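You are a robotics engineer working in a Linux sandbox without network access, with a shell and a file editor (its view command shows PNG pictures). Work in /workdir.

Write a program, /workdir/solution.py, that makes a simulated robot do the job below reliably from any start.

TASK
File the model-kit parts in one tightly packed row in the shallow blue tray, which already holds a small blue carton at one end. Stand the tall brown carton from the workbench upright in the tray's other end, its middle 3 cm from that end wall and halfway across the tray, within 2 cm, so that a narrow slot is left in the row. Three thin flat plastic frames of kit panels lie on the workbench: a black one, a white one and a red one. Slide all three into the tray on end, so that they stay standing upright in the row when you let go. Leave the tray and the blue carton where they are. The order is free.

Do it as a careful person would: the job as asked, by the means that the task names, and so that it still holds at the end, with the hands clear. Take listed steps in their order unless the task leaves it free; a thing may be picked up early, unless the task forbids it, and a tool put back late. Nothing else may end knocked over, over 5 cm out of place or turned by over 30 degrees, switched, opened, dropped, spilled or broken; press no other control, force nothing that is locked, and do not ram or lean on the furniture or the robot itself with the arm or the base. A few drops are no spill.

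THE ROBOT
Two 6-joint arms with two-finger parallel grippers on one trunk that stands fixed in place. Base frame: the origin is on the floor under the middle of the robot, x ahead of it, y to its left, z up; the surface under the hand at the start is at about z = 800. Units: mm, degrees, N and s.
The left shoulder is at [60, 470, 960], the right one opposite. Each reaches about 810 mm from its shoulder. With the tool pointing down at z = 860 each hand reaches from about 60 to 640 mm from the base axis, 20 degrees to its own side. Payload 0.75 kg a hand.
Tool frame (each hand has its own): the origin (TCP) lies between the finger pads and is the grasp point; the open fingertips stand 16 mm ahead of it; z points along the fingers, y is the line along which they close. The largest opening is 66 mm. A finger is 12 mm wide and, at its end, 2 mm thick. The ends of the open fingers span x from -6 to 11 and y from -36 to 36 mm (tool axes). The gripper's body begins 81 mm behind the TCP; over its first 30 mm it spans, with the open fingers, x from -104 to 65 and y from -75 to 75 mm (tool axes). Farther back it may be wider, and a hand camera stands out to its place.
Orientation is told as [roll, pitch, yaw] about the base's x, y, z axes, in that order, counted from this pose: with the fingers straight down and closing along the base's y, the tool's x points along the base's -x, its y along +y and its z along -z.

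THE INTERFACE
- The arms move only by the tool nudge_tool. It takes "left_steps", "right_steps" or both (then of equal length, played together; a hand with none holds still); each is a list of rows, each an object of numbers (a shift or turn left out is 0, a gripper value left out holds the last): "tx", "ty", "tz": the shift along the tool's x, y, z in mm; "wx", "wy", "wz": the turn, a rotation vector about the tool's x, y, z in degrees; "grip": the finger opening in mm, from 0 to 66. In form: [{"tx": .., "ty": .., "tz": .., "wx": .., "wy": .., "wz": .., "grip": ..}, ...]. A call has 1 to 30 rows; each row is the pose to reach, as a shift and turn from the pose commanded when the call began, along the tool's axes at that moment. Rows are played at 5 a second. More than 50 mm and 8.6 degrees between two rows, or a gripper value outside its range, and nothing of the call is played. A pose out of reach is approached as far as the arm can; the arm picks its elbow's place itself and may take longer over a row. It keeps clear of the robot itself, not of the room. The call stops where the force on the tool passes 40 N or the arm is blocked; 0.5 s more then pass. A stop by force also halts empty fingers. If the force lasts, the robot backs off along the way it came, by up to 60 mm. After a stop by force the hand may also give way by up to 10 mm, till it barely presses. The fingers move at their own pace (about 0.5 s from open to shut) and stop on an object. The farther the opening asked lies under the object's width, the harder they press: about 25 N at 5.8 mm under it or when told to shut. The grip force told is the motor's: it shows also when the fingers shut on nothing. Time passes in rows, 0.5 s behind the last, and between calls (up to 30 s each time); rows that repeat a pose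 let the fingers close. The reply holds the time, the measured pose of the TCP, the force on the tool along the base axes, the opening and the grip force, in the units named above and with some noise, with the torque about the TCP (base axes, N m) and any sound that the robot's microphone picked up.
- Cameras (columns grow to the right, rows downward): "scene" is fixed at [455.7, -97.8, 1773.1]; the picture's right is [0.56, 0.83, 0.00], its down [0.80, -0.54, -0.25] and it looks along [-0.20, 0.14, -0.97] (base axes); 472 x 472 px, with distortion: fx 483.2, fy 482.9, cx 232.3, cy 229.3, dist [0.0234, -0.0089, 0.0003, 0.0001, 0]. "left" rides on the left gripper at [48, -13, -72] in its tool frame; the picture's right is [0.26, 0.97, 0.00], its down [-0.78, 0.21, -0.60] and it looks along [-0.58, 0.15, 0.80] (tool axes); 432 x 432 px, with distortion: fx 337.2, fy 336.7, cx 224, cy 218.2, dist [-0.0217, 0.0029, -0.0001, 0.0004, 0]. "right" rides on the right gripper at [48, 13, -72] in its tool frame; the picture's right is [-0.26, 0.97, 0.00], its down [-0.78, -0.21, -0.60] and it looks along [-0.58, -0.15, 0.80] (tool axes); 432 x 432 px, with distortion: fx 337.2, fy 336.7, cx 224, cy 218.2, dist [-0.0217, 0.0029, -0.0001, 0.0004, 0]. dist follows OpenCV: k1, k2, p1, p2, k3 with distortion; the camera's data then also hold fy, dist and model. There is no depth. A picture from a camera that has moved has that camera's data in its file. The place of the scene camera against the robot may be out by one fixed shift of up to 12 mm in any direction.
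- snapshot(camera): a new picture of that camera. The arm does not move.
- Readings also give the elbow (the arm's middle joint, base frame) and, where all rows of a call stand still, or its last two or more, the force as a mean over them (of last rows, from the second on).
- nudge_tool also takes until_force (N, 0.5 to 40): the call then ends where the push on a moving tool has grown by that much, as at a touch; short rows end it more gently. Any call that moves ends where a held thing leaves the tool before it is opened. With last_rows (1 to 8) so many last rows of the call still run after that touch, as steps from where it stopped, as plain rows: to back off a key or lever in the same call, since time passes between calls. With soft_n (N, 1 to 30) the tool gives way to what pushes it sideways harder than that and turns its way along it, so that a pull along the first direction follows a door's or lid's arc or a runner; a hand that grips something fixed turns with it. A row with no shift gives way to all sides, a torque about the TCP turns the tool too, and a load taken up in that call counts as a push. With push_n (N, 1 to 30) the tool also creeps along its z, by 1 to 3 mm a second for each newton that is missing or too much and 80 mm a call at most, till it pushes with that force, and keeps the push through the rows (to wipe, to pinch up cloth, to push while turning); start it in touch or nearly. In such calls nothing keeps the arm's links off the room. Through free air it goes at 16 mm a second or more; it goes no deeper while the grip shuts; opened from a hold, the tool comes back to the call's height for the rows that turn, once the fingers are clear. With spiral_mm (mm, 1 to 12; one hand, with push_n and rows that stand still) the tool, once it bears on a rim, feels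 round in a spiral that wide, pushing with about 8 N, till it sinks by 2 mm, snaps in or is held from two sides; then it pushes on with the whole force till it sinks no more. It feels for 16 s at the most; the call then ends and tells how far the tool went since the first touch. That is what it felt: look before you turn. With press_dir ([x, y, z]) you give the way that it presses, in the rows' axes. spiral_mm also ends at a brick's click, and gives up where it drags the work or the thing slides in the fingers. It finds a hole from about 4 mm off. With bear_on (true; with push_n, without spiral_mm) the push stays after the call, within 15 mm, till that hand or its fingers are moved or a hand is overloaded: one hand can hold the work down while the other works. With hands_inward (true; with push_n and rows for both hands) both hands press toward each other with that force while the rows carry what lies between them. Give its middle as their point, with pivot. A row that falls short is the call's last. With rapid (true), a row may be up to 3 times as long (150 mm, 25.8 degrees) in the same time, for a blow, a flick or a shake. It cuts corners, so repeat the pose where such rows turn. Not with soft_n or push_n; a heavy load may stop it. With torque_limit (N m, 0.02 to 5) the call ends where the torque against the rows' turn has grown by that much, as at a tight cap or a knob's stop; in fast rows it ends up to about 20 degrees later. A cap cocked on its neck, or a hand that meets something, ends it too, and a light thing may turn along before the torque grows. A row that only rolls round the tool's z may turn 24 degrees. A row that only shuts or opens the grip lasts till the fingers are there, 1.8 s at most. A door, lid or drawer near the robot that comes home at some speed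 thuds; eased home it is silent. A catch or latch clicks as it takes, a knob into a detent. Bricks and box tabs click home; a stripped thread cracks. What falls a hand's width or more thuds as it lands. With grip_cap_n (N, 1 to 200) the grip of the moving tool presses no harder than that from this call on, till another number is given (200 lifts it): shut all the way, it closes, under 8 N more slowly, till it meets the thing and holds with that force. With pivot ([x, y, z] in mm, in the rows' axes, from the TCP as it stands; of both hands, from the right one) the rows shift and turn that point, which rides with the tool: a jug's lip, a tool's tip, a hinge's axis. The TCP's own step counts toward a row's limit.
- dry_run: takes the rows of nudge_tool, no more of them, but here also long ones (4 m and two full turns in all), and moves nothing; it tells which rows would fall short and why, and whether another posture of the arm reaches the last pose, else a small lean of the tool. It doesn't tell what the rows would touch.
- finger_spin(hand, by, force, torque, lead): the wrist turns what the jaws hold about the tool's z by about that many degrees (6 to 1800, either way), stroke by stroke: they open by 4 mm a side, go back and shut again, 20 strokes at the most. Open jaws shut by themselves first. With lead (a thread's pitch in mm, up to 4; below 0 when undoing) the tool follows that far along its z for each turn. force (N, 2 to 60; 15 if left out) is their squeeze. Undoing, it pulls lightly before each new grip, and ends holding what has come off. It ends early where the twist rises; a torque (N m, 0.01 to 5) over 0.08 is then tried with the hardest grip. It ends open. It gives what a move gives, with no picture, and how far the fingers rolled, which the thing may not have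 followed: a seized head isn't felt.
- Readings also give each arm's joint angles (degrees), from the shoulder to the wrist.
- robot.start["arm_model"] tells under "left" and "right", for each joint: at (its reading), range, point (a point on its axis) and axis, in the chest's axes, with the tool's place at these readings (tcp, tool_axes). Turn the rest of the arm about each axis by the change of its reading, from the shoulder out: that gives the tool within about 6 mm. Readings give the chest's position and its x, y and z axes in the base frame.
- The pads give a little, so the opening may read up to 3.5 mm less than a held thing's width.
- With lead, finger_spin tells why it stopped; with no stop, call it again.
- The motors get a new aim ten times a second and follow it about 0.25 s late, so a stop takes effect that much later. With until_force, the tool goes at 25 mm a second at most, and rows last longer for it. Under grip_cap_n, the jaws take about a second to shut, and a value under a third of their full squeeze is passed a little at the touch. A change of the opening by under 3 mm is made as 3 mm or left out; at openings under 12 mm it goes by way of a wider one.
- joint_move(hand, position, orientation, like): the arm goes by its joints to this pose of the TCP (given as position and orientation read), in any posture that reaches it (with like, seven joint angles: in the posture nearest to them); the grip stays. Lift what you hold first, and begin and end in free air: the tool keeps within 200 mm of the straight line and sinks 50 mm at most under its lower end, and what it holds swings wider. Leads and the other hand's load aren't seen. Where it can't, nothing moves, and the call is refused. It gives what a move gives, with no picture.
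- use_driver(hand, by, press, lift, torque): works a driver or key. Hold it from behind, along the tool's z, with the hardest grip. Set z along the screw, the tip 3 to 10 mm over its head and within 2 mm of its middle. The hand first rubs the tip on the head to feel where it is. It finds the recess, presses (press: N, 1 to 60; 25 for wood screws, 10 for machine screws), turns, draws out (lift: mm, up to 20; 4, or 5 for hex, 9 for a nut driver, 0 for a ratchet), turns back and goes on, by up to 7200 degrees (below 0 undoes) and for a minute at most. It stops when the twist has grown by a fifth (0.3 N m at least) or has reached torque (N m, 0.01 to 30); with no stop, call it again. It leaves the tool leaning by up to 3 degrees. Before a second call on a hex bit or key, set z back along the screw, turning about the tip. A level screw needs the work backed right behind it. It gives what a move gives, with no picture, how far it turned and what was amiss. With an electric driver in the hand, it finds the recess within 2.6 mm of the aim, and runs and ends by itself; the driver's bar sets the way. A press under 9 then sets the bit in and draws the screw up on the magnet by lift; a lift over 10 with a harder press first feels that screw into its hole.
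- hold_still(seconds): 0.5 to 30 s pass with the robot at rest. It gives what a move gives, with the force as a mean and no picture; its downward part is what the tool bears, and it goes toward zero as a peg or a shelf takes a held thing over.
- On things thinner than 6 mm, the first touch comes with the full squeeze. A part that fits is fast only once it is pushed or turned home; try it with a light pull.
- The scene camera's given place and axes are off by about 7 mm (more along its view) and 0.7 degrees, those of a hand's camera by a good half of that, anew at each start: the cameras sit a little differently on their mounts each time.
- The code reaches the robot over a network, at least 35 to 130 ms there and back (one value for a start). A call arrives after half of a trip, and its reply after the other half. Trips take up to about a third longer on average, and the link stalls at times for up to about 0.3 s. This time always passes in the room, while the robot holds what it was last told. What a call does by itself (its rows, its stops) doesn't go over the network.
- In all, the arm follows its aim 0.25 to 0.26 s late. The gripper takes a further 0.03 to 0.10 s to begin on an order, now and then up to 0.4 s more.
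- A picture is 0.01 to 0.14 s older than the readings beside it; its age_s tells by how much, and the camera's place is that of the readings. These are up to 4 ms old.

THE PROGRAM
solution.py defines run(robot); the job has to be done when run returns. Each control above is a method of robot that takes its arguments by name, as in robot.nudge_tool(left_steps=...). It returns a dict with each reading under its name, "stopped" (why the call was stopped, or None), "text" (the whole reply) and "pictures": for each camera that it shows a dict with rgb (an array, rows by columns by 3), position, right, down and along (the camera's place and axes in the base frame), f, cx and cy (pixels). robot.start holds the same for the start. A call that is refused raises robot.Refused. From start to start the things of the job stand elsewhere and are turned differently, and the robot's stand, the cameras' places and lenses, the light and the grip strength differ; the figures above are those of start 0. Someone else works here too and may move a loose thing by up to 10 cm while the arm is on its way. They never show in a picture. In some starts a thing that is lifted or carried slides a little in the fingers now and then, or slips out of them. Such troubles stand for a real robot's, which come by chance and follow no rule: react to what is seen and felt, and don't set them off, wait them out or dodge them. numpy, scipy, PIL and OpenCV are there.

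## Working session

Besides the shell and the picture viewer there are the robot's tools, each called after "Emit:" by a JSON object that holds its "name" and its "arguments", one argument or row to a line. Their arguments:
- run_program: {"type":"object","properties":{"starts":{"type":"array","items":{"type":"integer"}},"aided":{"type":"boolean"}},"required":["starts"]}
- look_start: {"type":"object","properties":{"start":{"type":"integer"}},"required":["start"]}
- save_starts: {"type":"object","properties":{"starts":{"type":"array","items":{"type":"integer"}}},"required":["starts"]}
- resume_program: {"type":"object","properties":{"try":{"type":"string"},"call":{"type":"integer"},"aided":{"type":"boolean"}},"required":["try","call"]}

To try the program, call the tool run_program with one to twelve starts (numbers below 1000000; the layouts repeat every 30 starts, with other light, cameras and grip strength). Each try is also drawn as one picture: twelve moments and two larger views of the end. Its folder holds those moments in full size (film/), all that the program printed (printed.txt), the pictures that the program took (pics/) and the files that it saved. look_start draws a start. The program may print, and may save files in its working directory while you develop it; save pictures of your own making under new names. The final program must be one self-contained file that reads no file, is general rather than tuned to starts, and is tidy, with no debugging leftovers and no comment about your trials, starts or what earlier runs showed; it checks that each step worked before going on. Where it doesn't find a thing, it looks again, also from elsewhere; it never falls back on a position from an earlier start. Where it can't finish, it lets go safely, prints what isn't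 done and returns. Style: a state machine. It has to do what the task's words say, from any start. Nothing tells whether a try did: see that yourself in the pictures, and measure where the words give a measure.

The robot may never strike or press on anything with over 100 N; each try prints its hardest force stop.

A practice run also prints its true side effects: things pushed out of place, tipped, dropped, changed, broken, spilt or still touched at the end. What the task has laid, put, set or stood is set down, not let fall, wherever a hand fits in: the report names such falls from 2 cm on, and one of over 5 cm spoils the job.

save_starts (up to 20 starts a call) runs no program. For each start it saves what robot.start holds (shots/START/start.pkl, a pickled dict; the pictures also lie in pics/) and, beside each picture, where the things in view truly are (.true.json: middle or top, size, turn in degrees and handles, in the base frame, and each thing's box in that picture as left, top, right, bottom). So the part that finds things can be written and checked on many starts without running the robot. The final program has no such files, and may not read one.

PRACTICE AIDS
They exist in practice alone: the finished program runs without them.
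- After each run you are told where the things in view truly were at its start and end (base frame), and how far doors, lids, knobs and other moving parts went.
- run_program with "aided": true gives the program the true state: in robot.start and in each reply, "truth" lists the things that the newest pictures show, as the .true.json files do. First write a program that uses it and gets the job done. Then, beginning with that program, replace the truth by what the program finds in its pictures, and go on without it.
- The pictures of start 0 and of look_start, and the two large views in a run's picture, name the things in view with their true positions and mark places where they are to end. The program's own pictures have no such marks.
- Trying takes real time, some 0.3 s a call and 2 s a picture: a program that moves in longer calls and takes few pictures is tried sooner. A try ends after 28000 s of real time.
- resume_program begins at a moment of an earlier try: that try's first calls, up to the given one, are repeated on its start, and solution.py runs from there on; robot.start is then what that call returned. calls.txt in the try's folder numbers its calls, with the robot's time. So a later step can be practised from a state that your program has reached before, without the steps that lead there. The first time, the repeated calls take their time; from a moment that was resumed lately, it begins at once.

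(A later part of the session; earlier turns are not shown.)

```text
start 90: the program ran to its end; ended at 553 s after 383 calls; force stops 0; side effects: none; picture: runs/033_start90/film.png
truly, at the start (base frame, mm): box of model ballast middle [413.0, 262.0, 845.0], turned 0.0 degrees; sprue of kit panels middle [405.0, -192.0, 801.0], turned 55.0 degrees; helping-hands stand middle [650.0, 86.0, 851.0], turned -91.0 degrees; sprue of kit panels middle [274.0, 143.0, 801.0], turned -66.0 degrees; sprue of kit panels middle [328.0, 344.0, 801.0], turned -77.0 degrees; box of model diodes middle [400.0, -30.0, 839.0], turned -90.0 degrees; parts tray middle [400.0, 0.0, 812.0], turned -90.0 degrees; notched model roof middle [570.0, 350.0, 810.0], turned -84.0 degrees; magnifier middle [569.0, 85.0, 856.0], turned to -0.2 degrees (shut -5.0, open 95.0); small craft mat middle [554.0, -72.0, 803.0], turned -90.0 degrees; magnifier wing nut middle [625.0, 81.0, 886.0], turned to 0.0 degrees (shut -180.0, open 90.0); model entrance steps middle [530.0, 510.0, 806.0], turned -86.0 degrees; clip wing nut middle [647.0, 37.0, 895.0], turned to 0.0 degrees (shut -180.0, open 90.0); spare clamp pin middle [629.0, 169.0, 851.0], turned to -0.0 degrees (shut -50.0, open 50.0); spare-clamp wing nut middle [639.0, 169.0, 863.0], turned to -0.0 degrees (shut -180.0, open 90.0); clip arm middle [664.0, 26.0, 921.0], turned to -0.0 degrees (shut -60.0, open 60.0)
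truly, at the end (base frame, mm): box of model ballast middle [405.0, 37.0, 849.0], turned -1.0 degrees; sprue of kit panels middle [406.0, 10.0, 849.0], turned 180.0 degrees; helping-hands stand middle [650.0, 86.0, 851.0], turned -91.0 degrees; sprue of kit panels middle [405.0, 7.0, 849.0], turned 180.0 degrees; sprue of kit panels middle [405.0, 3.0, 849.0], turned 179.0 degrees; model wall panel middle [410.0, -700.0, 801.0], turned -90.0 degrees; sponge middle [290.0, -780.0, 816.0]; model entrance steps middle [530.0, 510.0, 806.0], turned -86.0 degrees; wire spool middle [609.0, -679.0, 815.0], turned 60.0 degrees; model platform panel middle [410.0, -860.0, 801.0], turned -90.0 degrees; art brush middle [500.0, -820.0, 805.0], turned -92.0 degrees; green circuit board middle [625.0, 452.0, 801.0], turned -98.0 degrees; notched model roof middle [570.0, 350.0, 810.0], turned -84.0 degrees; art brush middle [530.0, -820.0, 805.0], turned -87.0 degrees
truly, parts that move: magnifier turns from -5 (shut) to 95 (open) degrees: -0.2 at the start, -0.2 to -0.2 on the way, -0.2 at the end; magnifier wing nut turns from -180 (shut) to 90 (open) degrees: 0 at the start, 0 to 0 on the way, 0 at the end; clip wing nut turns from -180 (shut) to 90 (open) degrees: 0 at the start, 0 to 0 on the way, 0 at the end; spare clamp pin turns from -50 (shut) to 50 (open) degrees: -0 at the start, -0 to -0 on the way, -0 at the end; spare-clamp wing nut turns from -180 (shut) to 90 (open) degrees: -0 at the start, -0 to -0 on the way, -0 at the end; clip arm turns from -60 (shut) to 60 (open) degrees: -0 at the start, -0 to -0 on the way, -0 at the end; crocodile clip turns from 0 (shut) to 26 (open) degrees: -0.1 at the start, -0.1 to -0.1 on the way, -0.1 at the end; pliers handle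 turns from 0 (shut) to 50 (open) degrees: 34 at the start, 34 to 34 on the way, 34 at the end
APPROACH: the right camera does not show the black one where it was
The row is complete.

start 91: the program ran to its end; ended at 505 s after 374 calls; force stops 0; side effects: none; picture: runs/033_start91/film.png
truly, at the start (base frame, mm): box of model ballast middle [528.0, 209.0, 845.0], turned 0.0 degrees; parts tray top [450.0, 0.0, 804.0], turned -90.0 degrees; sprue of kit panels middle [320.0, -224.0, 801.0], turned 13.0 degrees; helping-hands stand middle [700.0, 86.0, 851.0], turned -91.0 degrees; sprue of kit panels middle [359.0, 147.0, 801.0], turned 8.0 degrees; sprue of kit panels middle [354.0, 378.0, 801.0], turned 172.0 degrees; box of model diodes middle [450.0, -30.0, 839.0], turned -90.0 degrees; parts tray middle [450.0, 0.0, 812.0], turned -90.0 degrees; small craft mat middle [604.0, -72.0, 803.0], turned -90.0 degrees; magnifier middle [619.0, 85.0, 856.0], turned to -0.2 degrees (shut -5.0, open 95.0); notched model roof middle [620.0, 350.0, 810.0], turned -84.0 degrees; magnifier wing nut middle [675.0, 81.0, 886.0], turned to 0.0 degrees (shut -180.0, open 90.0); clip wing nut middle [697.0, 37.0, 895.0], turned to 0.0 degrees (shut -180.0, open 90.0); spare clamp pin middle [679.0, 169.0, 851.0], turned to -0.0 degrees (shut -50.0, open 50.0); clip arm middle [714.0, 26.0, 921.0], turned to -0.0 degrees (shut -60.0, open 60.0); yellow strip lead middle [715.0, -101.0, 881.0]
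truly, at the end (base frame, mm): box of model ballast middle [454.0, 36.0, 849.0], turned 0.0 degrees; sprue of kit panels middle [455.0, 10.0, 849.0], turned 180.0 degrees; helping-hands stand middle [700.0, 86.0, 851.0], turned -91.0 degrees; sprue of kit panels middle [456.0, 7.0, 849.0], turned 180.0 degrees; sprue of kit panels middle [456.0, 3.0, 849.0], turned -1.0 degrees; model wall panel middle [460.0, -700.0, 801.0], turned -90.0 degrees; sponge middle [340.0, -780.0, 816.0]; model entrance steps middle [580.0, 510.0, 806.0], turned -86.0 degrees; model platform panel middle [460.0, -860.0, 801.0], turned -90.0 degrees
truly, parts that move: magnifier turns from -5 (shut) to 95 (open) degrees: -0.2 at the start, -0.2 to -0.2 on the way, -0.2 at the end; magnifier wing nut turns from -180 (shut) to 90 (open) degrees: 0 at the start, 0 to 0 on the way, 0 at the end; clip wing nut turns from -180 (shut) to 90 (open) degrees: 0 at the start, 0 to 0 on the way, 0 at the end; spare clamp pin turns from -50 (shut) to 50 (open) degrees: -0 at the start, -0 to -0 on the way, -0 at the end; clip arm turns from -60 (shut) to 60 (open) degrees: -0 at the start, -0 to -0 on the way, -0 at the end; spare-clamp wing nut turns from -180 (shut) to 90 (open) degrees: -0 at the start, -0 to -0 on the way, -0 at the end; stand cross bar turns from -60 (shut) to 60 (open) degrees: -0 at the start, -0 to -0 on the way, -0 at the end; bar wing nut turns from -180 (shut) to 90 (open) degrees: -0 at the start, -0 to -0 on the way, -0 at the end
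The row is complete.

start 92: the program ran to its end; ended at 499 s after 358 calls; force stops 0; side effects: none; picture: runs/033_start92/film.png
truly, at the start (base frame, mm): box of model ballast middle [410.0, 165.0, 845.0], turned 0.0 degrees; parts tray top [400.0, -50.0, 804.0], turned -90.0 degrees; sprue of kit panels middle [264.0, -339.0, 801.0], turned 3.0 degrees; helping-hands stand middle [650.0, 36.0, 851.0], turned -92.0 degrees; sprue of kit panels middle [269.0, 29.0, 801.0], turned -40.0 degrees; sprue of kit panels middle [325.0, 339.0, 801.0], turned -39.0 degrees; box of model diodes middle [400.0, -80.0, 839.0], turned -90.0 degrees; parts tray middle [400.0, -50.0, 812.0], turned -90.0 degrees; magnifier middle [569.0, 34.0, 856.0], turned to -0.2 degrees (shut -5.0, open 95.0); spare clamp pin middle [629.0, 119.0, 851.0], turned to -0.0 degrees (shut -50.0, open 50.0); notched model roof middle [570.0, 300.0, 810.0], turned -84.0 degrees; spare-clamp wing nut middle [639.0, 119.0, 863.0], turned to -0.0 degrees (shut -180.0, open 90.0); stand cross bar middle [650.0, 47.0, 876.0], turned to -0.0 degrees (shut -60.0, open 60.0); small craft mat middle [554.0, -122.0, 803.0], turned -90.0 degrees; bar wing nut middle [663.0, 54.0, 879.0], turned to -0.0 degrees (shut -180.0, open 90.0); clip wing nut middle [647.0, -13.0, 895.0], turned to 0.0 degrees (shut -180.0, open 90.0)
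truly, at the end (base frame, mm): box of model ballast middle [402.0, -13.0, 849.0], turned -1.0 degrees; sprue of kit panels middle [403.0, -44.0, 849.0], turned -1.0 degrees; helping-hands stand middle [650.0, 36.0, 851.0], turned -92.0 degrees; sprue of kit panels middle [404.0, -40.0, 849.0], turned 179.0 degrees; sprue of kit panels middle [405.0, -48.0, 849.0], turned 179.0 degrees; model wall panel middle [410.0, -750.0, 801.0], turned -90.0 degrees; model entrance steps middle [530.0, 460.0, 806.0], turned -86.0 degrees; sponge middle [290.0, -830.0, 816.0]; wire spool middle [608.0, -729.0, 815.0], turned 60.0 degrees; soldering iron middle [702.0, 485.0, 842.0], turned -90.0 degrees
truly, parts that move: magnifier turns from -5 (shut) to 95 (open) degrees: -0.2 at the start, -0.2 to -0.2 on the way, -0.2 at the end; spare clamp pin turns from -50 (shut) to 50 (open) degrees: -0 at the start, -0 to -0 on the way, -0 at the end; spare-clamp wing nut turns from -180 (shut) to 90 (open) degrees: -0 at the start, -0 to -0 on the way, -0 at the end; stand cross bar turns from -60 (shut) to 60 (open) degrees: -0 at the start, -0 to -0 on the way, -0 at the end; bar wing nut turns from -180 (shut) to 90 (open) degrees: -0 at the start, -0 to -0 on the way, -0 at the end; clip wing nut turns from -180 (shut) to 90 (open) degrees: 0 at the start, 0 to 0 on the way, 0 at the end; clip arm turns from -60 (shut) to 60 (open) degrees: -0 at the start, -0 to -0 on the way, -0 at the end; crocodile clip turns from 0 (shut) to 26 (open) degrees: -0.1 at the start, -0.1 to -0.1 on the way, -0.1 at the end
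GRASP: stopped in row 6 (left hand): the held thing left the tool
The row is complete.

start 93: the program ran to its end; ended at 572 s after 388 calls; force stops 0; side effects: none; picture: runs/033_start93/film.png
truly, at the start (base frame, mm): box of model ballast middle [404.0, 156.0, 845.0], turned 0.0 degrees; sprue of kit panels middle [284.0, -350.0, 801.0], turned -144.0 degrees; helping-hands stand middle [650.0, 36.0, 851.0], turned -92.0 degrees; sprue of kit panels middle [252.0, 132.0, 801.0], turned 69.0 degrees; sprue of kit panels middle [367.0, 264.0, 801.0], turned 59.0 degrees; box of model diodes middle [400.0, -80.0, 839.0], turned -90.0 degrees; parts tray middle [400.0, -50.0, 812.0], turned -90.0 degrees; magnifier middle [569.0, 34.0, 856.0], turned to -0.2 degrees (shut -5.0, open 95.0); spare clamp pin middle [629.0, 119.0, 851.0], turned to -0.0 degrees (shut -50.0, open 50.0); magnifier wing nut middle [625.0, 30.0, 886.0], turned to 0.0 degrees (shut -180.0, open 90.0); spare-clamp wing nut middle [639.0, 119.0, 863.0], turned to -0.0 degrees (shut -180.0, open 90.0); notched model roof middle [570.0, 300.0, 810.0], turned -84.0 degrees; stand cross bar middle [650.0, 47.0, 876.0], turned to -0.0 degrees (shut -60.0, open 60.0); bar wing nut middle [663.0, 54.0, 879.0], turned to -0.0 degrees (shut -180.0, open 90.0); clip wing nut middle [647.0, -13.0, 895.0], turned to 0.0 degrees (shut -180.0, open 90.0); small craft mat middle [554.0, -122.0, 803.0], turned -90.0 degrees
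truly, at the end (base frame, mm): box of model ballast middle [404.0, -14.0, 849.0], turned -1.0 degrees; sprue of kit panels middle [403.0, -40.0, 849.0], turned -1.0 degrees; helping-hands stand middle [650.0, 36.0, 851.0], turned -92.0 degrees; sprue of kit panels middle [405.0, -43.0, 849.0], turned 179.0 degrees; sprue of kit panels middle [405.0, -49.0, 849.0], turned 0.0 degrees; model wall panel middle [410.0, -750.0, 801.0], turned -90.0 degrees; wire spool middle [530.0, 716.0, 815.0], turned 10.0 degrees; model entrance steps middle [530.0, 460.0, 806.0], turned -86.0 degrees; sponge middle [290.0, -830.0, 816.0]; wire spool middle [608.0, -729.0, 815.0], turned 60.0 degrees; soldering iron middle [702.0, 485.0, 842.0], turned -90.0 degrees
truly, parts that move: magnifier turns from -5 (shut) to 95 (open) degrees: -0.2 at the start, -0.2 to -0.2 on the way, -0.2 at the end; spare clamp pin turns from -50 (shut) to 50 (open) degrees: -0 at the start, -0 to -0 on the way, -0 at the end; magnifier wing nut turns from -180 (shut) to 90 (open) degrees: 0 at the start, 0 to 0 on the way, 0 at the end; spare-clamp wing nut turns from -180 (shut) to 90 (open) degrees: -0 at the start, -0 to -0 on the way, -0 at the end; stand cross bar turns from -60 (shut) to 60 (open) degrees: -0 at the start, -0 to -0 on the way, -0 at the end; bar wing nut turns from -180 (shut) to 90 (open) degrees: -0 at the start, -0 to -0 on the way, -0 at the end; clip wing nut turns from -180 (shut) to 90 (open) degrees: 0 at the start, 0 to 0 on the way, 0 at the end; clip arm turns from -60 (shut) to 60 (open) degrees: -0 at the start, -0 to -0 on the way, -0 at the end
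LAY_DOWN: stopped in row 2 (left hand): the held thing left the tool
The row is complete.

start 94: the program ran to its end; ended at 607 s after 417 calls; force stops 0; side effects: none; picture: runs/033_start94/film.png
truly, at the start (base frame, mm): box of model ballast middle [420.0, 276.0, 845.0], turned 0.0 degrees; parts tray top [400.0, 0.0, 804.0], turned -90.0 degrees; sprue of kit panels middle [296.0, -27.0, 801.0], turned -173.0 degrees; helping-hands stand middle [650.0, 86.0, 851.0], turned -92.0 degrees; sprue of kit panels middle [282.0, 238.0, 801.0], turned 158.0 degrees; sprue of kit panels middle [294.0, 361.0, 801.0], turned 135.0 degrees; box of model diodes middle [400.0, -30.0, 839.0], turned -90.0 degrees; parts tray middle [400.0, 0.0, 812.0], turned -90.0 degrees; magnifier middle [569.0, 84.0, 856.0], turned to -0.2 degrees (shut -5.0, open 95.0); model entrance steps middle [530.0, 510.0, 806.0], turned -86.0 degrees; small craft mat middle [554.0, -72.0, 803.0], turned -90.0 degrees; notched model roof middle [570.0, 350.0, 810.0], turned -84.0 degrees; magnifier wing nut middle [626.0, 80.0, 886.0], turned to 0.0 degrees (shut -180.0, open 90.0); clip wing nut middle [647.0, 37.0, 895.0], turned to 0.0 degrees (shut -180.0, open 90.0); clip arm middle [664.0, 26.0, 921.0], turned to -0.0 degrees (shut -60.0, open 60.0); wired light strip middle [676.0, 18.0, 947.0], turned -97.0 degrees
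truly, at the end (base frame, mm): box of model ballast middle [404.0, 37.0, 849.0], turned 0.0 degrees; sprue of kit panels middle [405.0, 2.0, 849.0], turned 180.0 degrees; helping-hands stand middle [650.0, 86.0, 851.0], turned -92.0 degrees; sprue of kit panels middle [405.0, 11.0, 849.0], turned 180.0 degrees; sprue of kit panels middle [405.0, 7.0, 849.0], turned 0.0 degrees; model wall panel middle [410.0, -700.0, 801.0], turned -90.0 degrees; sponge middle [290.0, -780.0, 816.0]; model entrance steps middle [530.0, 510.0, 806.0], turned -86.0 degrees; wire spool middle [609.0, -679.0, 815.0], turned 60.0 degrees; model platform panel middle [410.0, -860.0, 801.0], turned -90.0 degrees; art brush middle [500.0, -820.0, 805.0], turned -92.0 degrees; green circuit board middle [625.0, 452.0, 801.0], turned -98.0 degrees; notched model roof middle [570.0, 350.0, 810.0], turned -84.0 degrees; art brush middle [530.0, -820.0, 805.0], turned -87.0 degrees
truly, parts that move: magnifier turns from -5 (shut) to 95 (open) degrees: -0.2 at the start, -0.2 to -0.2 on the way, -0.2 at the end; magnifier wing nut turns from -180 (shut) to 90 (open) degrees: 0 at the start, 0 to 0 on the way, 0 at the end; clip wing nut turns from -180 (shut) to 90 (open) degrees: 0 at the start, 0 to 0 on the way, 0 at the end; clip arm turns from -60 (shut) to 60 (open) degrees: -0 at the start, -0 to -0 on the way, -0 at the end; pliers handle turns from 0 (shut) to 50 (open) degrees: 34 at the start, 34 to 34 on the way, 34 at the end; stand cross bar turns from -60 (shut) to 60 (open) degrees: -0 at the start, -0 to -0 on the way, -0 at the end; bar wing nut turns from -180 (shut) to 90 (open) degrees: -0 at the start, -0 to -0 on the way, -0 at the end; spare clamp pin turns from -50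 (shut) to 50 (open) degrees: -0 at the start, -0 to -0 on the way, -0 at the end
APPROACH: the left camera does not show the black one where it was
SLIDE_FRAME: stopped in row 2 (right hand): the held thing left the tool
The row is complete.

start 95: the program ran to its end; ended at 523 s after 380 calls; force stops 0; side effects: none; picture: runs/033_start95/film.png
truly, at the start (base frame, mm): box of model ballast middle [392.0, 229.0, 845.0], turned 0.0 degrees; parts tray top [400.0, -50.0, 804.0], turned -90.0 degrees; sprue of kit panels middle [315.0, -312.0, 801.0], turned -114.0 degrees; helping-hands stand middle [650.0, 36.0, 851.0], turned -91.0 degrees; sprue of kit panels middle [372.0, 112.0, 801.0], turned -145.0 degrees; sprue of kit panels middle [268.0, 193.0, 801.0], turned 113.0 degrees; box of model diodes middle [400.0, -80.0, 839.0], turned -90.0 degrees; parts tray middle [400.0, -50.0, 812.0], turned -90.0 degrees; small craft mat middle [554.0, -122.0, 803.0], turned -90.0 degrees; magnifier middle [569.0, 35.0, 856.0], turned to -0.2 degrees (shut -5.0, open 95.0); magnifier wing nut middle [625.0, 31.0, 886.0], turned to 0.0 degrees (shut -180.0, open 90.0); clip wing nut middle [647.0, -13.0, 895.0], turned to 0.0 degrees (shut -180.0, open 90.0); clip arm middle [664.0, -24.0, 921.0], turned to -0.0 degrees (shut -60.0, open 60.0); wired light strip middle [676.0, -32.0, 947.0], turned -97.0 degrees; crocodile clip middle [674.0, -26.0, 927.0], turned to -0.1 degrees (shut 0.0, open 26.0); blue strip lead middle [654.0, -88.0, 846.0]
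truly, at the end (base frame, mm): box of model ballast middle [404.0, -12.0, 849.0], turned 0.0 degrees; sprue of kit panels middle [404.0, -39.0, 849.0], turned 0.0 degrees; helping-hands stand middle [650.0, 36.0, 851.0], turned -91.0 degrees; sprue of kit panels middle [404.0, -42.0, 849.0], turned 180.0 degrees; sprue of kit panels middle [406.0, -46.0, 849.0], turned -1.0 degrees; model wall panel middle [410.0, -750.0, 801.0], turned -90.0 degrees; model entrance steps middle [530.0, 460.0, 806.0], turned -86.0 degrees; sponge middle [290.0, -830.0, 816.0]; wire spool middle [609.0, -729.0, 815.0], turned 60.0 degrees
truly, parts that move: magnifier turns from -5 (shut) to 95 (open) degrees: -0.2 at the start, -0.2 to -0.2 on the way, -0.2 at the end; magnifier wing nut turns from -180 (shut) to 90 (open) degrees: 0 at the start, 0 to 0 on the way, 0 at the end; clip wing nut turns from -180 (shut) to 90 (open) degrees: 0 at the start, 0 to 0 on the way, 0 at the end; clip arm turns from -60 (shut) to 60 (open) degrees: -0 at the start, -0 to -0 on the way, -0 at the end; crocodile clip turns from 0 (shut) to 26 (open) degrees: -0.1 at the start, -0.1 to -0.1 on the way, -0.1 at the end; spare-clamp wing nut turns from -180 (shut) to 90 (open) degrees: -0 at the start, -0 to -0 on the way, -0 at the end; spare clamp pin turns from -50 (shut) to 50 (open) degrees: -0 at the start, -0 to -0 on the way, -0 at the end; stand cross bar turns from -60 (shut) to 60 (open) degrees: -0 at the start, -0 to -0 on the way, -0 at the end
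The row is complete.
```

```bash
cd /workdir && cat show.py | head -60; cat cl.py; python3 show.py 033_start88 | tail -150 | head -60 | cut -c1-200
```

```text
from dev import *
def shp(n): return globals()[n] if isinstance(n,str) else Shape(n,4,clear_of_round_corners)
def load(run): return pickle.load(open((glob.glob(f'/workdir/runs/{run}')+glob.glob(f'/workdir/runs/{run}_*'))[0]+'/log.pkl','rb'))
def mkview(e):
    v=View(e[1]['picture'],e[2])
    if e[1]['mask']: v.mask_fingers(e[2]@e[1]['mask'][0],e[1]['mask'][1])
    return v
def pics(L):
    P=[]
    for e in L:
        if e[0]=='call' and e[1]=='snapshot': P.append([e[3]['pictures'][e[2]['camera']],[],e[4],e[3].get('truth')])
        if e[0]=='fit':
            for p in P:
                if p[0] is e[1]['picture']: p[1].append(e)
    return P
def text(L,fits=True):
    k=-1; out=[]; cur=''; n=0; scene=False
    for e in L:
        if e[0]=='call' and e[1]=='snapshot':
            out.append(cur); k+=1; n=e[4]; cur=f'#{k} c{n}'; scene=e[2]['camera']=='scene'
        if e[0]=='call' and e[3].get('stopped'): cur+=f' STOP {e[4]} {e[3]["stopped"]}'
        if e[0]=='note': cur+=' | '+e[1]
        if e[0]=='fit' and fits and not scene: cur+=f' <{e[4]} {e[10]:.2f} {e[11]:.2f}>'
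    import re
    return [re.sub(r'\s+',' ',o).replace('[ ','[').replace('STATE ','') for o in out+[cur]]
if __name__=='__main__':
    L=load(sys.argv[1])
    if len(sys.argv)==2: print('\n'.join(text(L)))
    elif sys.argv[2][0]=='t': print('\n'.join(eval('text(L)[1:]['+sys.argv[2][1:]+']')))
    else:
        P=pics(L); ims=[]; ids=eval('np.r_['+sys.argv[2]+']'); sc=float(sys.argv[3]) if len(sys.argv)>3 else 1
        for i in ids[ids<len(P)]:
            p,fs,n,_=P[i]
            if fs:
                v=mkview(fs[-1]); last={(str(e[3]),e[4]):e for e in fs}; fs=list(last.values())
                im=draw(v,[(shp(e[3]),v.T@inv(e[2])@e[9]) for e in fs],sc,f'#{i} '+' '.join('%.2f'%e[10] for e in fs))
            else: im=draw(View(p),[],sc,f'#{i}')
            ims.append(cv2.resize(im,(int(432*sc),)*2))
        mont(ims,min(len(ims),int(4.4/sc)),'/workdir/m1.png')
from show import *
L=load(sys.argv[1]); h=sys.argv[2]; ids=eval('np.r_['+sys.argv[3]+']')
for e in L:
    if e[0]=='call' and e[4] in ids and h+'_position' in e[3]:
        r=e[3]; print(e[4],e[1][:5],len(e[2].get(h+'_steps',[])),r['time'],r[h+'_position'],r[h+'_orientation'],r[h+'_force'],r[h+'_finger_gap'],r[h+'_finger_force'],[l for l in r['text'].split('\n') if 'sound' in l or 'heard' in l])
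 | SURVEY
#0 c4 | white [298 219 112] 1.00 0.95 | red [264 360 3] 1.00 0.83 | black [309 -334 -2] 1.00 0.79 | tray [405 -44 0] 0.89 0.89 | brown [448 169 0] 0.99 1.00 | INSPECT
#1 c8 <blue 0.93 0.82> <blue 0.53 0.87> | [0.3 -4.9 -2.6] [1.7 -1.6 0.6]
#2 c14 <blue 0.92 0.88> <blue 0.49 0.95> | [0.5 -2.3 -0.1] [3. 8.7 0.2] | [409.2 -46.3] | SURVEY
#3 c17 | white [302 217 112] 1.00 0.95 | red [268 357 3] 1.00 0.83 | black [313 -336 -2] 1.00 0.79 | brown [452 167 0] 0.98 1.00 | PLAN | step brown left STAND_CARTON 1.00 25 [409 -9 0] | APPROACH
#4 c21 <blue 0.91 0.83> | [0.4 3.9 1.8]
#5 c25 <brown 0.98 1.00> | [-3.4 -1.9 1.8]
#6 c28 <brown 0.94 1.00> | [1.6 -1.3 -0.5] | miss [0.7 1. 16.4 -0. 0.9 0.7]
#7 c31 <brown 0.95 1.00> | [-1.2 -1.4 0.2] | miss [-1.4 0.3 1.3 0.3 -0.1 -0.3] | GRASP | STAND_CARTON
#8 c37 <blue 0.90 0.82> <brown 0.71 0.52> | carton [0.8 34.7 41.6 0.2 -0.2 -0.1] [409.1 -46.2]
#9 c40 <blue 0.90 0.82> <brown 0.70 0.54> | carton [-0.8 32.3 37.1 0.1 0.1 -0.1] [409.2 -46.3]
#10 c44 <blue 0.90 0.83> <brown 0.71 0.57> | carton [0. 31.6 31.3 0.2 -0.1 0.1] [409.3 -46.3]
#11 c51 <blue 0.88 0.82> <brown 0.68 0.58> | carton [-1.7 32.8 16.6 0.3 0.2 0.3] [409.3 -46.2]
#12 c54 <blue 0.89 0.82> <brown 0.66 0.55> | carton [-0.4 38.3 3.8 -0.3 0.1 0.1] [409.2 -45.8] | RELEASE_CARTON
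#13 c66 <blue 0.90 0.82> <brown 0.98 0.83> | carton [1.2 34.8 3.9 -0.1 0.1 -0.2] [409.9 -46.2] | SURVEY
#14 c69 | white [302 217 112] 1.00 0.95 | red [268 357 3] 1.00 0.83 | black [313 -336 -2] 1.00 0.78 | PLAN | step black right LAY_DOWN 0.97 0 [309 -306 -59] | APPROACH
#15 c72 <black 0.91 0.99> | [1.7 1.3 -1. ]
#16 c75 <black 0.92 0.99> | [0.4 1.2 -0.7] | miss [1.3 2.2 19.1 -0.1 -0. 0.7]
#17 c78 <black 0.92 0.99> | [0.6 1.1 -0.4] | miss [-0.7 0.4 0.6 -0.2 0.1 0.2] | GRASP
#18 c81 <black 0.92 0.99> | [0.4 1.3 -0.5] | touch [0.2 0.3 0.1 -0. 0. 0.1] 0.13
#19 c85 <black 0.93 0.98> | hold [-0.3 -0.1 -0. -0.1 -0.2 0. ] | LAY_DOWN STOP 93 stopped in row 2 (right hand): the force on the tool passed its limit at 47 N (the readings are from after the stop); 
```

```bash
cd /workdir && python3 show.py 033_start84 | cut -c1-220 | head -150
```

```text
 | SURVEY
#0 c4 | white [384 115 0] 1.00 0.99 | red [391 291 2] 0.91 0.94 | black [308 -156 9] 1.00 0.83 | tray [402 6 0] 0.79 0.88 | brown [302 253 -1] 0.96 1.00 | INSPECT
#1 c8 <blue 0.95 0.86> <blue 0.81 0.64> | [-0.9 -1.4 -4.9] [-1.1 3.2 0.9]
#2 c14 <blue 0.85 0.83> <blue 0.48 0.66> | [-0.5 -4.6 -1.6] [-1.3 9.4 -1.3] | [406.2 1.5] | SURVEY
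#3 c17 | white [387 111 0] 1.00 1.00 | red [395 286 2] 0.90 0.95 | black [311 -161 9] 1.00 0.82 | brown [306 248 -1] 0.95 1.00 | PLAN | step brown left STAND_CARTON 1.00 25 [406 38 0] | APPROACH
#4 c21 <blue 0.89 0.95> | [6. 6.5 7.8]
#5 c24 <brown 0.90 1.00> | [2.5 -3.6 4.3]
#6 c27 <brown 0.99 1.00> | [0.9 -2.2 -0.5] | miss [0.4 -2.6 18.2 -0.4 0.3 -0.3]
#7 c30 <brown 0.90 1.00> | [2.3 -1.9 -1.8] | miss [1.1 -0.1 -1.2 -0.2 0. -0. ] | GRASP | STAND_CARTON
#8 c36 <blue 0.87 0.94> <brown 0.42 0.48> | STAND_CARTON: the brown carton is not to be seen over the tray | RECOVER | LAY_DOWN | LAY_DOWN: the brown one is not between the fingers | RECOVER STOP 39 stopped in row 1 (lef
#9 c46 | white [387 111 0] 1.00 1.00 | red [395 286 2] 0.90 0.94 | black [311 -161 9] 1.00 0.82 | upset [0.59, 0.86] 1.37 | brown [307 242 0] 0.97 1.00 | PLAN | step brown left STAND_CARTON 1.00 25 [406 38 0] | APPROACH
#10 c50 <blue 0.85 0.91> | [1.5 5.5 1.8]
#11 c53 <blue 0.94 0.95> | [1.9 2.3 0.6]
#12 c56 <brown 0.96 1.00> | [-0.2 -2.1 -0.5]
#13 c59 <brown 0.98 1.00> | [2.7 -0.9 -1.7] | miss [1.9 -1.9 15.8 -0.1 0.7 -0.1]
#14 c62 <brown 0.95 1.00> | [2.7 -0.8 -1.6] | miss [0.1 -0.1 0.4 0.1 0.4 0.2] | GRASP | STAND_CARTON
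#15 c68 <blue 0.90 0.95> <brown 0.69 0.55> | carton [-3.8 35.5 41.4 -0. 0.1 -0.3] [406.2 1.5]
#16 c72 <blue 0.91 0.97> <brown 0.70 0.52> | carton [-0.2 32.6 36.6 0.2 0. -0.2] [406.1 1.5]
#17 c78 <blue 0.88 0.97> <brown 0.66 0.53> | carton [0.4 30.5 31.1 -0.1 0.2 0.5] [406.2 1.5] | STAND_CARTON: the brown carton is held up on the tray's rim | RECOVER | LAY_DOWN | down [1.8 -5.2 0.8 -1. -0.8 -0.3] [4. -3.9
#18 c106 | white [387 111 0] 1.00 1.00 | red [394 286 1] 0.92 0.94 | black [311 -161 9] 1.00 0.83 | upset [0.6, 0.97] 1.30 | brown [311 238 0] 0.90 1.00 | PLAN | step brown left STAND_CARTON 1.00 25 [406 38 0] | APPROACH
#19 c110 <blue 0.78 0.89> | [0.1 4.3 1.2]
#20 c113 <blue 0.88 0.95> | [0.5 3.5 0.8]
#21 c116 <blue 0.82 0.84> | [-0.7 3.6 0.9]
#22 c119 <blue 0.81 0.95> | [0.5 3.6 1.1]
#23 c122 <brown 0.94 1.00> | [2.2 -0.2 -0.7]
#24 c125 <brown 1.00 1.00> | [1.9 -1.1 -1.3] | miss [2.2 -2.4 17.7 -0.1 0.6 -0.1]
#25 c128 <brown 0.92 1.00> | [1.9 -1. -1.5] | miss [1.1 0.1 -1.1 0.1 -0.3 0.1] | GRASP STOP 131 stopped in row 6 (left hand): the held thing left the tool; the commanded pose is now the measured one | GRASP: stopped in r
#26 c138 | white [387 111 0] 1.00 1.00 | red [394 286 1] 0.91 0.95 | black [311 -161 9] 1.00 0.83 | upset [0.58, 1.0] 1.32 | brown [311 240 0] 0.92 1.00 | PLAN | step brown left STAND_CARTON 1.00 25 [406 38 0] | APPROACH
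#27 c142 <blue 0.73 0.84> | [0.1 2.6 1.1]
#28 c145 <blue 0.82 0.95> | [0.5 2.5 0.8]
#29 c148 <blue 0.79 0.84> | [-0.5 2.4 0.8]
#30 c151 <blue 0.78 0.97> | [0.5 2.4 1.1]
#31 c154 <brown 0.93 1.00> | [-0.9 -1.1 -0.1]
#32 c157 <brown 0.99 1.00> | [-0.3 -1. -0.1] | miss [-1.3 -3.8 18.8 -0.4 0. -0.3]
#33 c160 <brown 0.91 1.00> | [0.9 -0.9 -0.7] | miss [1.4 0.4 -1.7 -0.3 0.2 -0.2] | GRASP | STAND_CARTON
#34 c166 <blue 0.73 0.96> <brown 0.45 0.47> | STAND_CARTON: the brown carton is not to be seen over the tray | RECOVER | LAY_DOWN | down [2.9 -5.1 15.7 -1.3 -1. -0.1] [3.8 -2.7 -1.6] | SURVEY
#35 c184 | white [387 111 0] 1.00 1.00 | red [395 286 2] 0.92 0.94 | black [311 -161 9] 1.00 0.83 | upset [0.61, 1.02] 1.31 | brown [313 236 0] 0.91 1.00 | PLAN | step brown left STAND_CARTON 1.00 25 [406 38 0] | APPROAC
#36 c188 <blue 0.71 0.84> | [-0. 1.5 0.7]
#37 c191 <blue 0.82 0.95> | [0.5 2.2 0.7]
#38 c194 <blue 0.80 0.83> | [-0.6 1.4 0.4]
#39 c197 <blue 0.79 0.96> | [0.1 1.8 0.8]
#40 c200 <brown 0.94 1.00> | [1.7 -0.3 -0.7]
#41 c203 <brown 1.00 1.00> | [1.8 -0.7 -1.1] | miss [-3.1 -0.8 18. -0.5 0.9 -0.1]
#42 c207 <brown 0.88 1.00> | [1.7 -0.7 -1.4] | miss [1.5 -0.4 2.2 -0.3 -0.4 -0.2] | GRASP | STAND_CARTON
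#43 c213 <blue 0.74 0.97> <brown 0.77 0.56> | carton [-1.5 38.2 37.7 -0.1 0. -1.1] [405.8 1.5]
#44 c216 <blue 0.74 0.97> <brown 0.71 0.53> | carton [0.4 30.8 38.1 0.1 0.1 -0. ] [405.8 1.5]
#45 c219 <blue 0.71 0.97> <brown 0.70 0.55> | carton [-1.3 30.8 31.5 0.2 0.1 -0.4] [405.8 1.5]
#46 c226 <blue 0.69 0.97> <brown 0.63 0.59> | carton [-1.9 30. 15.4 0.5 0.3 -0.3] [406. 1.5]
#47 c229 <blue 0.73 0.96> <brown 0.57 0.56> | carton [-2.7 40. 2.1 0.1 1.3 0.4] [406.1 1.5] | RELEASE_CARTON
#48 c241 <blue 0.72 0.95> <brown 0.87 0.76> | carton [-1.4 37.5 4. -0.2 0.4 0.2] [408.1 0. ] | SURVEY
#49 c244 | white [387 111 0] 1.00 1.00 | red [394 286 1] 0.94 0.99 | black [311 -161 9] 1.00 0.82 | PLAN | step black right OFFER_FRAME 0.83 25 None | APPROACH
#50 c248 <black 0.92 1.00> | [1. -1.7 -0.9]
#51 c251 <black 0.93 1.00> | [-0.1 0. -0.9] | miss [0.5 1.5 17.3 0.3 -0. 0.2]
#52 c255 <black 0.94 1.00> | [-0. -0.1 -1. ] | miss [0. -0.6 -1.5 -0.4 -0.1 0.2] | GRASP
#53 c258 <black 0.91 0.99> | [-0.4 0.3 -1. ] | touch [-0.4 0.1 0.5 -0.2 0.1 -0.1] 0.54
#54 c262 <black 0.93 0.99> | hold [0.9 -0.4 -0.5 0.1 -0.4 -0.2] | OFFER_FRAME
#55 c266 <black 0.84 0.99> | hold [0.7 -0.3 -0.6 0.1 -0. -0.2] <blue 0.80 0.93> | [0.1 1.3 0.5] | foot [0.2 -14. 122.6 0.6 -0.4 -0.1]
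#56 c269 <black 0.88 0.98> | hold [0.8 -0.3 -0.5 0.1 -0.1 -0.2] <blue 0.74 0.95> | [-0.1 1.3 -0.6] | foot [-0. -13.2 83.3 0.1 -0.5 -0.4] | AIM_FRAME
#57 c274 <black 0.83 0.99> | hold [1.1 -0.3 -0.5 0.1 -0.4 -0.2] <blue 0.62 0.95> | [-0.1 0.3 -0.6] | edge -0.87 -0.56 5.34 | foot [1.2 5.6 79. -0.5 0.3 -0. ] | SLIDE_FRAME
#58 c279 <black 0.82 0.97> | hold [1.3 -0.3 -0.5 0.1 -0.8 -0.2] <blue 0.59 0.95> | [0. 0.7 -0.5] | edge -0.60 -0.69 4.16 | foot [1.5 6.1 69.8 -0.8 0.3 -0. ]
#59 c282 <black 0.83 0.97> | hold [1.1 -0.3 -0.5 0.1 -0.5 -0.2] <blue 0.61 0.97> | [-0.2 0.5 -0.5] | edge -0.71 -0.40 2.86 | foot [-0.6 4.9 66.3 -0.6 0.2 0.2]
#60 c292 <black 0.81 0.97> | hold [1. -0.3 -0.5 0.1 -0.4 -0.2] <blue 0.81 0.96> | [-0.4 0.1 -0.8] | edge -1.17 0.66 3.15 | foot [-1.2 5.6 44.9 0.5 0.3 0.8]
#61 c302 <black 0.81 0.91> | hold [0.8 -0.3 -0.6 -0.1 -0.2 -0.4] <blue 0.76 0.97> | [-0.7 -0. -0.9] | edge -1.41 0.66 2.36 | foot [-0.8 5.1 23.1 0.3 -0.1 0.7]
#62 c309 <black 0.86 0.85> | hold [0.9 -0.3 -0.4 -0. -0.4 -0.4] <blue 0.88 0.97> | [-0.8 0. -0.3] | edge -1.14 0.97 2.00 | foot [1.3 4.4 9.6 -0. -0.1 -0.1] | CLOSE_ROW | RELEASE_FRAME
#63 c317 <blue 0.85 0.94> | [-0.7 1.1 -0.6] <black 0.75 0.97> <black 0.70 0.96> <black 0.55 0.97> | filed [-1.5 10.2 4. -0.3 -0. -0.2] | SURVEY
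#64 c320 | white [387 111 0] 1.00 1.00 | red [394 286 1] 0.95 0.98 | PLAN | step red left LAY_DOWN 0.66 0 [293 180 75] | APPROACH
#65 c323 <red 0.91 0.99> | [-0.1 -3. -1.3]
#66 c326 <red 0.91 1.00> | [0.4 -2. -0.9] | miss [1. -3.5 18.4 -0.3 -0.1 0.6]
#67 c329 <red 0.90 0.99> | [0.3 -2. -0.6] | miss [0.5 0.7 0.1 0.2 -0.4 -0.4] | GRASP
#68 c332 <red 0.91 1.00> | [0.8 -2.3 -0.2] | touch [-0.5 -0.6 -0.2 0.1 0.3 -0.1] -0.11
#69 c336 <red 0.90 1.00> | hold [1. 0.1 0.3 0. -0.3 0.3] | LAY_DOWN | down [0.5 1.1 0.7 -0.1 0.6 -0.5] [4.6 -7.7 -0.6] | SURVEY
#70 c350 | white [387 111 0] 1.00 0.99 | red [293 179 74] 0.96 0.91 | PLAN | step red right OFFER_FRAME 0.97 30 None | APPROACH
#71 c354 <red 0.90 1.00> | [1.8 -4.2 -1.2]
#72 c357 <red 0.93 1.00> | [0.6 -3.4 -0.7] | miss [-2.4 -3.8 15. -0.2 0.4 0. ]
#73 c363 <red 0.91 1.00> | [0.4 -3.1 -0.5] | miss [-0.3 0.6 -0.2 -0. 0.1 -0.1] | GRASP
#74 c366 <red 0.85 1.00> | [0.6 -3.4 -0.6] | touch [-0.1 0.7 0.6 0. 0. 0. ] 0.62
#75 c370 <red 0.79 1.00> | hold [0.5 0.3 -0.6 0.3 -0.2 0.5] | OFFER_FRAME
#76 c375 <red 0.82 1.00> | hold [0.3 0. -3. 0.3 3.4 0.3] <blue 0.74 0.92> | [0.4 2.1 -0.1] | foot [-3. -6.3 119.1 3.9 -0.2 -0.4]
#77 c378 <red 0.85 0.97> | hold [0.1 0.1 -3. 0.2 3.5 0.3] <blue 0.65 0.94> | [0.4 1.4 -0.7] | foot [0.5 -11.9 85.1 0.3 0.1 -0.4] | AIM_FRAME
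#78 c385 <red 0.86 0.99> | hold [0.1 0.1 -3. 0.3 3.5 0.4] <blue 0.64 0.94> | [0.5 2.1 0. ] | edge 0.19 -0.02 6.95 | foot [-0.3 6.2 80.1 0.5 -0. 0. ] | SLIDE_FRAME
#79 c390 <red 0.81 0.99> | hold [0. 0.1 -2.9 0.4 3.6 0.4] <blue 0.72 0.95> | [0.4 2. 0.3] | edge 0.12 0.04 5.82 | foot [-0.9 7. 70.9 0.5 -0. 0. ]
#80 c397 <red 0.83 0.94> | hold [0.2 0. -3. 0.2 3.5 0.3] <blue 0.57 0.95> | [0.6 1.9 0.3] | edge -0.03 -0.10 2.05 | foot [-0.3 3.4 66.5 -0.2 0.3 -0.1]
#81 c407 <red 0.82 0.94> | hold [0.1 0.1 -2.9 0.3 3.5 0.3] <blue 0.56 0.94> | [0.3 1.7 0.3] | edge -0.03 -0.12 1.76 | foot [3. 3.1 44.6 -0. -0.2 -0.4]
#82 c417 <red 0.82 0.98> | hold [0. 0. -2.9 0.2 3.6 0.1] <blue 0.67 0.93> | [0.1 1.6 0.3] | edge -0.05 0.10 2.32 | foot [-1. 3.7 21.6 0.2 0.2 0.2]
#83 c424 <red 0.81 0.93> | hold [-0.2 -0. -2.8 0.2 3.5 0. ] <blue 0.69 0.96> | [-0. 1.6 0.4] | edge -0.01 0.08 2.39 | foot [-1.7 3.7 9.2 0.2 0.3 0.3] | CLOSE_ROW | RELEASE_FRAME
#84 c431 <blue 0.70 0.95> | [-0.6 1.3 0.3] <red 0.89 0.88> <red 0.87 0.88> <red 0.76 0.93> | filed [-0.5 7.5 4.4 0.4 -0.1 -0. ] | SURVEY
#85 c434 | white [387 111 0] 1.00 0.99 | PLAN | step white left LAY_DOWN 0.27 30 [353 120 29] | APPROACH
#86 c438 <white 0.91 0.96> | [-0.8 0.4 -0.9]
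#87 c441 <white 0.92 0.85> | [-0.3 0.7 -1. ] | miss [1.3 -0.2 15.3 -0.4 0.5 -0.1]
#88 c444 <white 0.93 0.82> | [-0.4 0.6 -1.2] | miss [0.4 -0.9 2.2 -0.3 -0. 0.2] | GRASP
#89 c447 <white 0.93 0.81> | [-0.3 0.4 -1.2] | touch [-0.1 0. 0.6 -0.2 -0. 0.1] 0.63
#90 c451 <white 0.94 0.85> | hold [-0.1 -0. -0.4 0. 0. -0.1] | LAY_DOWN | down [0.5 0.4 1.7 0.2 -0.8 -0.5] [0.5 -0.9 -2. ] | SURVEY
#91 c465 | white [353 120 29] 1.00 1.00 | PLAN | step white right OFFER_FRAME 0.97 30 None | APPROACH
#92 c469 <white 0.89 0.83> | [-1.2 -1.2 -0.7]
#93 c472 <white 0.89 0.81> | [-0.4 -0.9 -0.3] | miss [-1.9 2.2 15.4 0.3 0.7 -0.1]
#94 c477 <white 0.92 0.79> | [-0.5 -1.2 -0.4] | miss [-0.5 -0.6 0.7 0.1 0.1 -0.1] | GRASP
#95 c480 <white 0.89 0.75> | [-0.6 -1. -0.2] | touch [3.2 0.6 1.5 0.2 -0.6 -0. ] 1.08
#96 c483 <white 0.85 0.74> | [-0.6 -1.1 -0.2] | touch [2.4 1.1 0.9 -0.1 -0.7 0.8] 0.42
#97 c487 <white 0.90 0.85> | hold [-1.9 0. -0.6 0.1 0.3 0.3] | OFFER_FRAME
#98 c491 <white 0.85 0.94> | hold [-2. 0. -0.6 0.1 0.2 0.3] <blue 0.78 0.93> | [0.1 1.5 -1.3] | foot [0.1 -14.3 114.1 -0.1 -0. -0.7]
#99 c494 <white 0.87 0.93> | hold [-2. 0. -0.6 0.1 0.2 0.3] <blue 0.71 0.94> | [0.4 1.6 -0.6] | foot [2. -12. 87.6 0.3 -0.1 -0.3] | AIM_FRAME
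#100 c505 <white 0.85 0.88> | hold [-2.1 0. -0.6 0.1 0.4 0.3] <blue 0.50 0.91> | AIM_FRAME: the right camera does not show the tray one where it was | RECOVER | LAY_DOWN | down [0.9 2.6 1.1 0.5 -0.8 0.8] [-3.3 -6.3 -1.5]
```

```bash
cd /workdir && python3 show.py 033_start84 | tail -3 | cut -c1-900; python3 show.py 033_start84 '8,17,34,36,57,80,99,100' 1.05; python3 cl.py 033_start88 right 85:97
```

```text
#98 c491 <white 0.85 0.94> | hold [-2. 0. -0.6 0.1 0.2 0.3] <blue 0.78 0.93> | [0.1 1.5 -1.3] | foot [0.1 -14.3 114.1 -0.1 -0. -0.7]
#99 c494 <white 0.87 0.93> | hold [-2. 0. -0.6 0.1 0.2 0.3] <blue 0.71 0.94> | [0.4 1.6 -0.6] | foot [2. -12. 87.6 0.3 -0.1 -0.3] | AIM_FRAME
#100 c505 <white 0.85 0.88> | hold [-2.1 0. -0.6 0.1 0.4 0.3] <blue 0.50 0.91> | AIM_FRAME: the right camera does not show the tray one where it was | RECOVER | LAY_DOWN | down [0.9 2.6 1.1 0.5 -0.8 0.8] [-3.3 -6.3 -1.5] | SURVEY | SURVEY: the right arm has no free way | RECOVER | SURVEY | SURVEY: the right arm has no free way | RECOVER | SURVEY | SURVEY: the right arm has no free way | RECOVER | SURVEY | SURVEY: the right arm has no free way | RECOVER | SURVEY | SURVEY: the right arm has no free way | RECOVER | Not done. Missing from the row: white
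86 nudge 13 153.4 [296.8, -305.5, 843.1] [-1.2, 1.5, -60.9] [-9.0, -5.1, 0.0] 54.4 9.4 []
87 nudge 4 154.8 [298.2, -304.7, 823.9] [-1.4, 1.5, -61.0] [2.4, 2.0, 6.3] 54.4 9.6 []
88 nudge 2 155.8 [298.3, -304.4, 822.3] [-1.4, 1.5, -61.0] [2.1, 1.9, 6.5] 54.4 9.6 []
89 nudge 2 156.9 [298.7, -304.4, 820.3] [-1.3, 1.5, -60.9] [3.5, 4.4, 7.4] 54.4 9.5 []
90 nudge 2 157.9 [299.0, -304.3, 817.9] [-1.3, 1.5, -60.9] [3.9, 2.0, 6.8] 54.4 9.6 []
91 nudge 2 158.9 [299.7, -303.7, 816.6] [-1.2, 1.5, -60.9] [1.0, 1.0, 18.1] 54.6 9.5 []
92 nudge 2 159.9 [299.9, -303.8, 816.5] [-1.1, 1.5, -60.9] [0.4, 1.7, 28.9] 54.6 10.1 []
93 nudge 2 161.1 [299.8, -303.6, 816.6] [-1.0, 1.6, -60.9] [2.7, 3.4, 4.5] 54.6 9.5 []
94 nudge 11 163.9 [301.3, -302.9, 858.5] [-0.5, 1.7, -60.8] [-1.8, -2.3, -9.8] 54.4 9.9 []
95 nudge 13 167.1 [297.2, -340.5, 843.8] [0.2, 2.2, -3.6] [10.6, 7.5, -3.3] 54.4 9.8 []
96 nudge 4 168.6 [295.9, -342.1, 825.2] [0.1, 2.0, -3.5] [3.5, 1.1, 6.6] 54.4 9.3 []
```

View /workdir/m1.png

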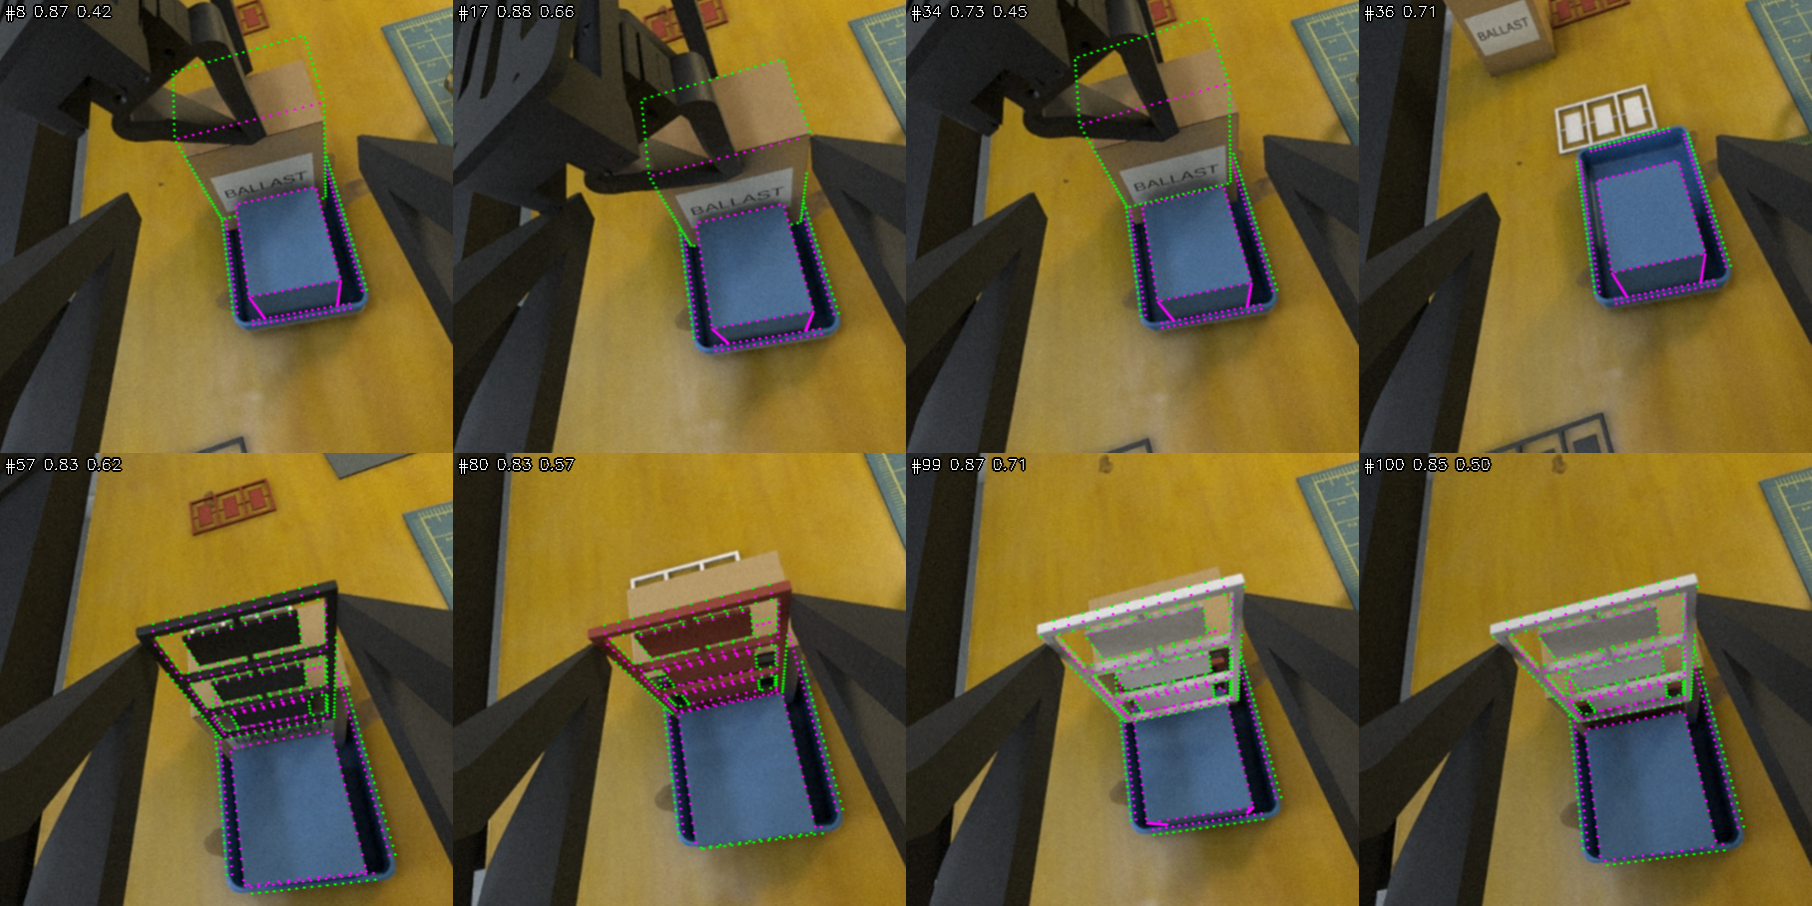

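```bash
cd /workdir && cat tr.py; python3 tr.py 033_start84 14 19 | cut -c1-230; cat jobof.py
```

```text
from show import *
L=load(sys.argv[1]); a,b=int(sys.argv[2]),int(sys.argv[3]); last={}; k=-1
for e in L:
    if e[0]=='call':
        if e[1]=='snapshot': k+=1
        if not a<=k<=b: continue
        r=e[3]; o=''
        if e[1]=='nudge_tool':
            key=[x for x in e[2] if 'steps' in x][0]; h=key[:-6]
            if 'grip' in e[2][key][0]: o+=f" grip {e[2][key][0]['grip']} -> {r[h+'_finger_gap']} {r[h+'_finger_force']}N"
            extra=[l for l in r['text'].split('\n') if not l.startswith(('time','left_','right_','chest','left joints','right joints','truth'))]
            if extra: o+=' '+str(extra)[:200]
        if e[1]=='snapshot':
          for t in r.get('truth',[]):
            if 'centre' not in t: continue
            n={'box of model ballast':'B','box of model diodes':'D','parts tray':'T'}.get(t['name'],'f'); v=(n,*[int(x) for x in t['centre']],int(t['yaw']),t['tilt'])
            if v not in last: last[v]=1; o+=' '+' '.join(map(str,v))+';'
        if o: print(f'#{k} c{e[4]}',o)
#14 c62  B 296 243 845 2 0; f 307 -164 801 -80 0; f 380 111 801 90 0; f 385 289 801 93 0; D 400 -30 839 -90 0; T 400 0 812 -90 0;
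#14 c64  grip 0.0 -> 48.5 15.3N
#15 c68  B 396 34 888 0 0;
#16 c72  B 399 31 883 0 0;
#17 c78  B 400 29 878 1 1;
#17 c101  grip 66.0 -> 65.5 0.0N
#18 c106  B 300 238 845 2 0;
#19 c110  D 400 -31 839 -89 0;
from show import *
def jobof(st):
    d=dict(st[3]); s=Job.__new__(Job); s.arms=[Arm.__new__(Arm) for _ in HANDS]
    for a,v in zip(s.arms,d.pop('arms')): a.__dict__.update(v)
    get=lambda h:h and s.arms[HANDS.index(h)]
    s.__dict__.update(d); s.filer,s.helper=get(d['filer']),get(d['helper'])
    if s.step: s.step=Step(**{**s.step,'arm':get(s.step['arm']),'then':State[s.step['then']]})
    return s
```

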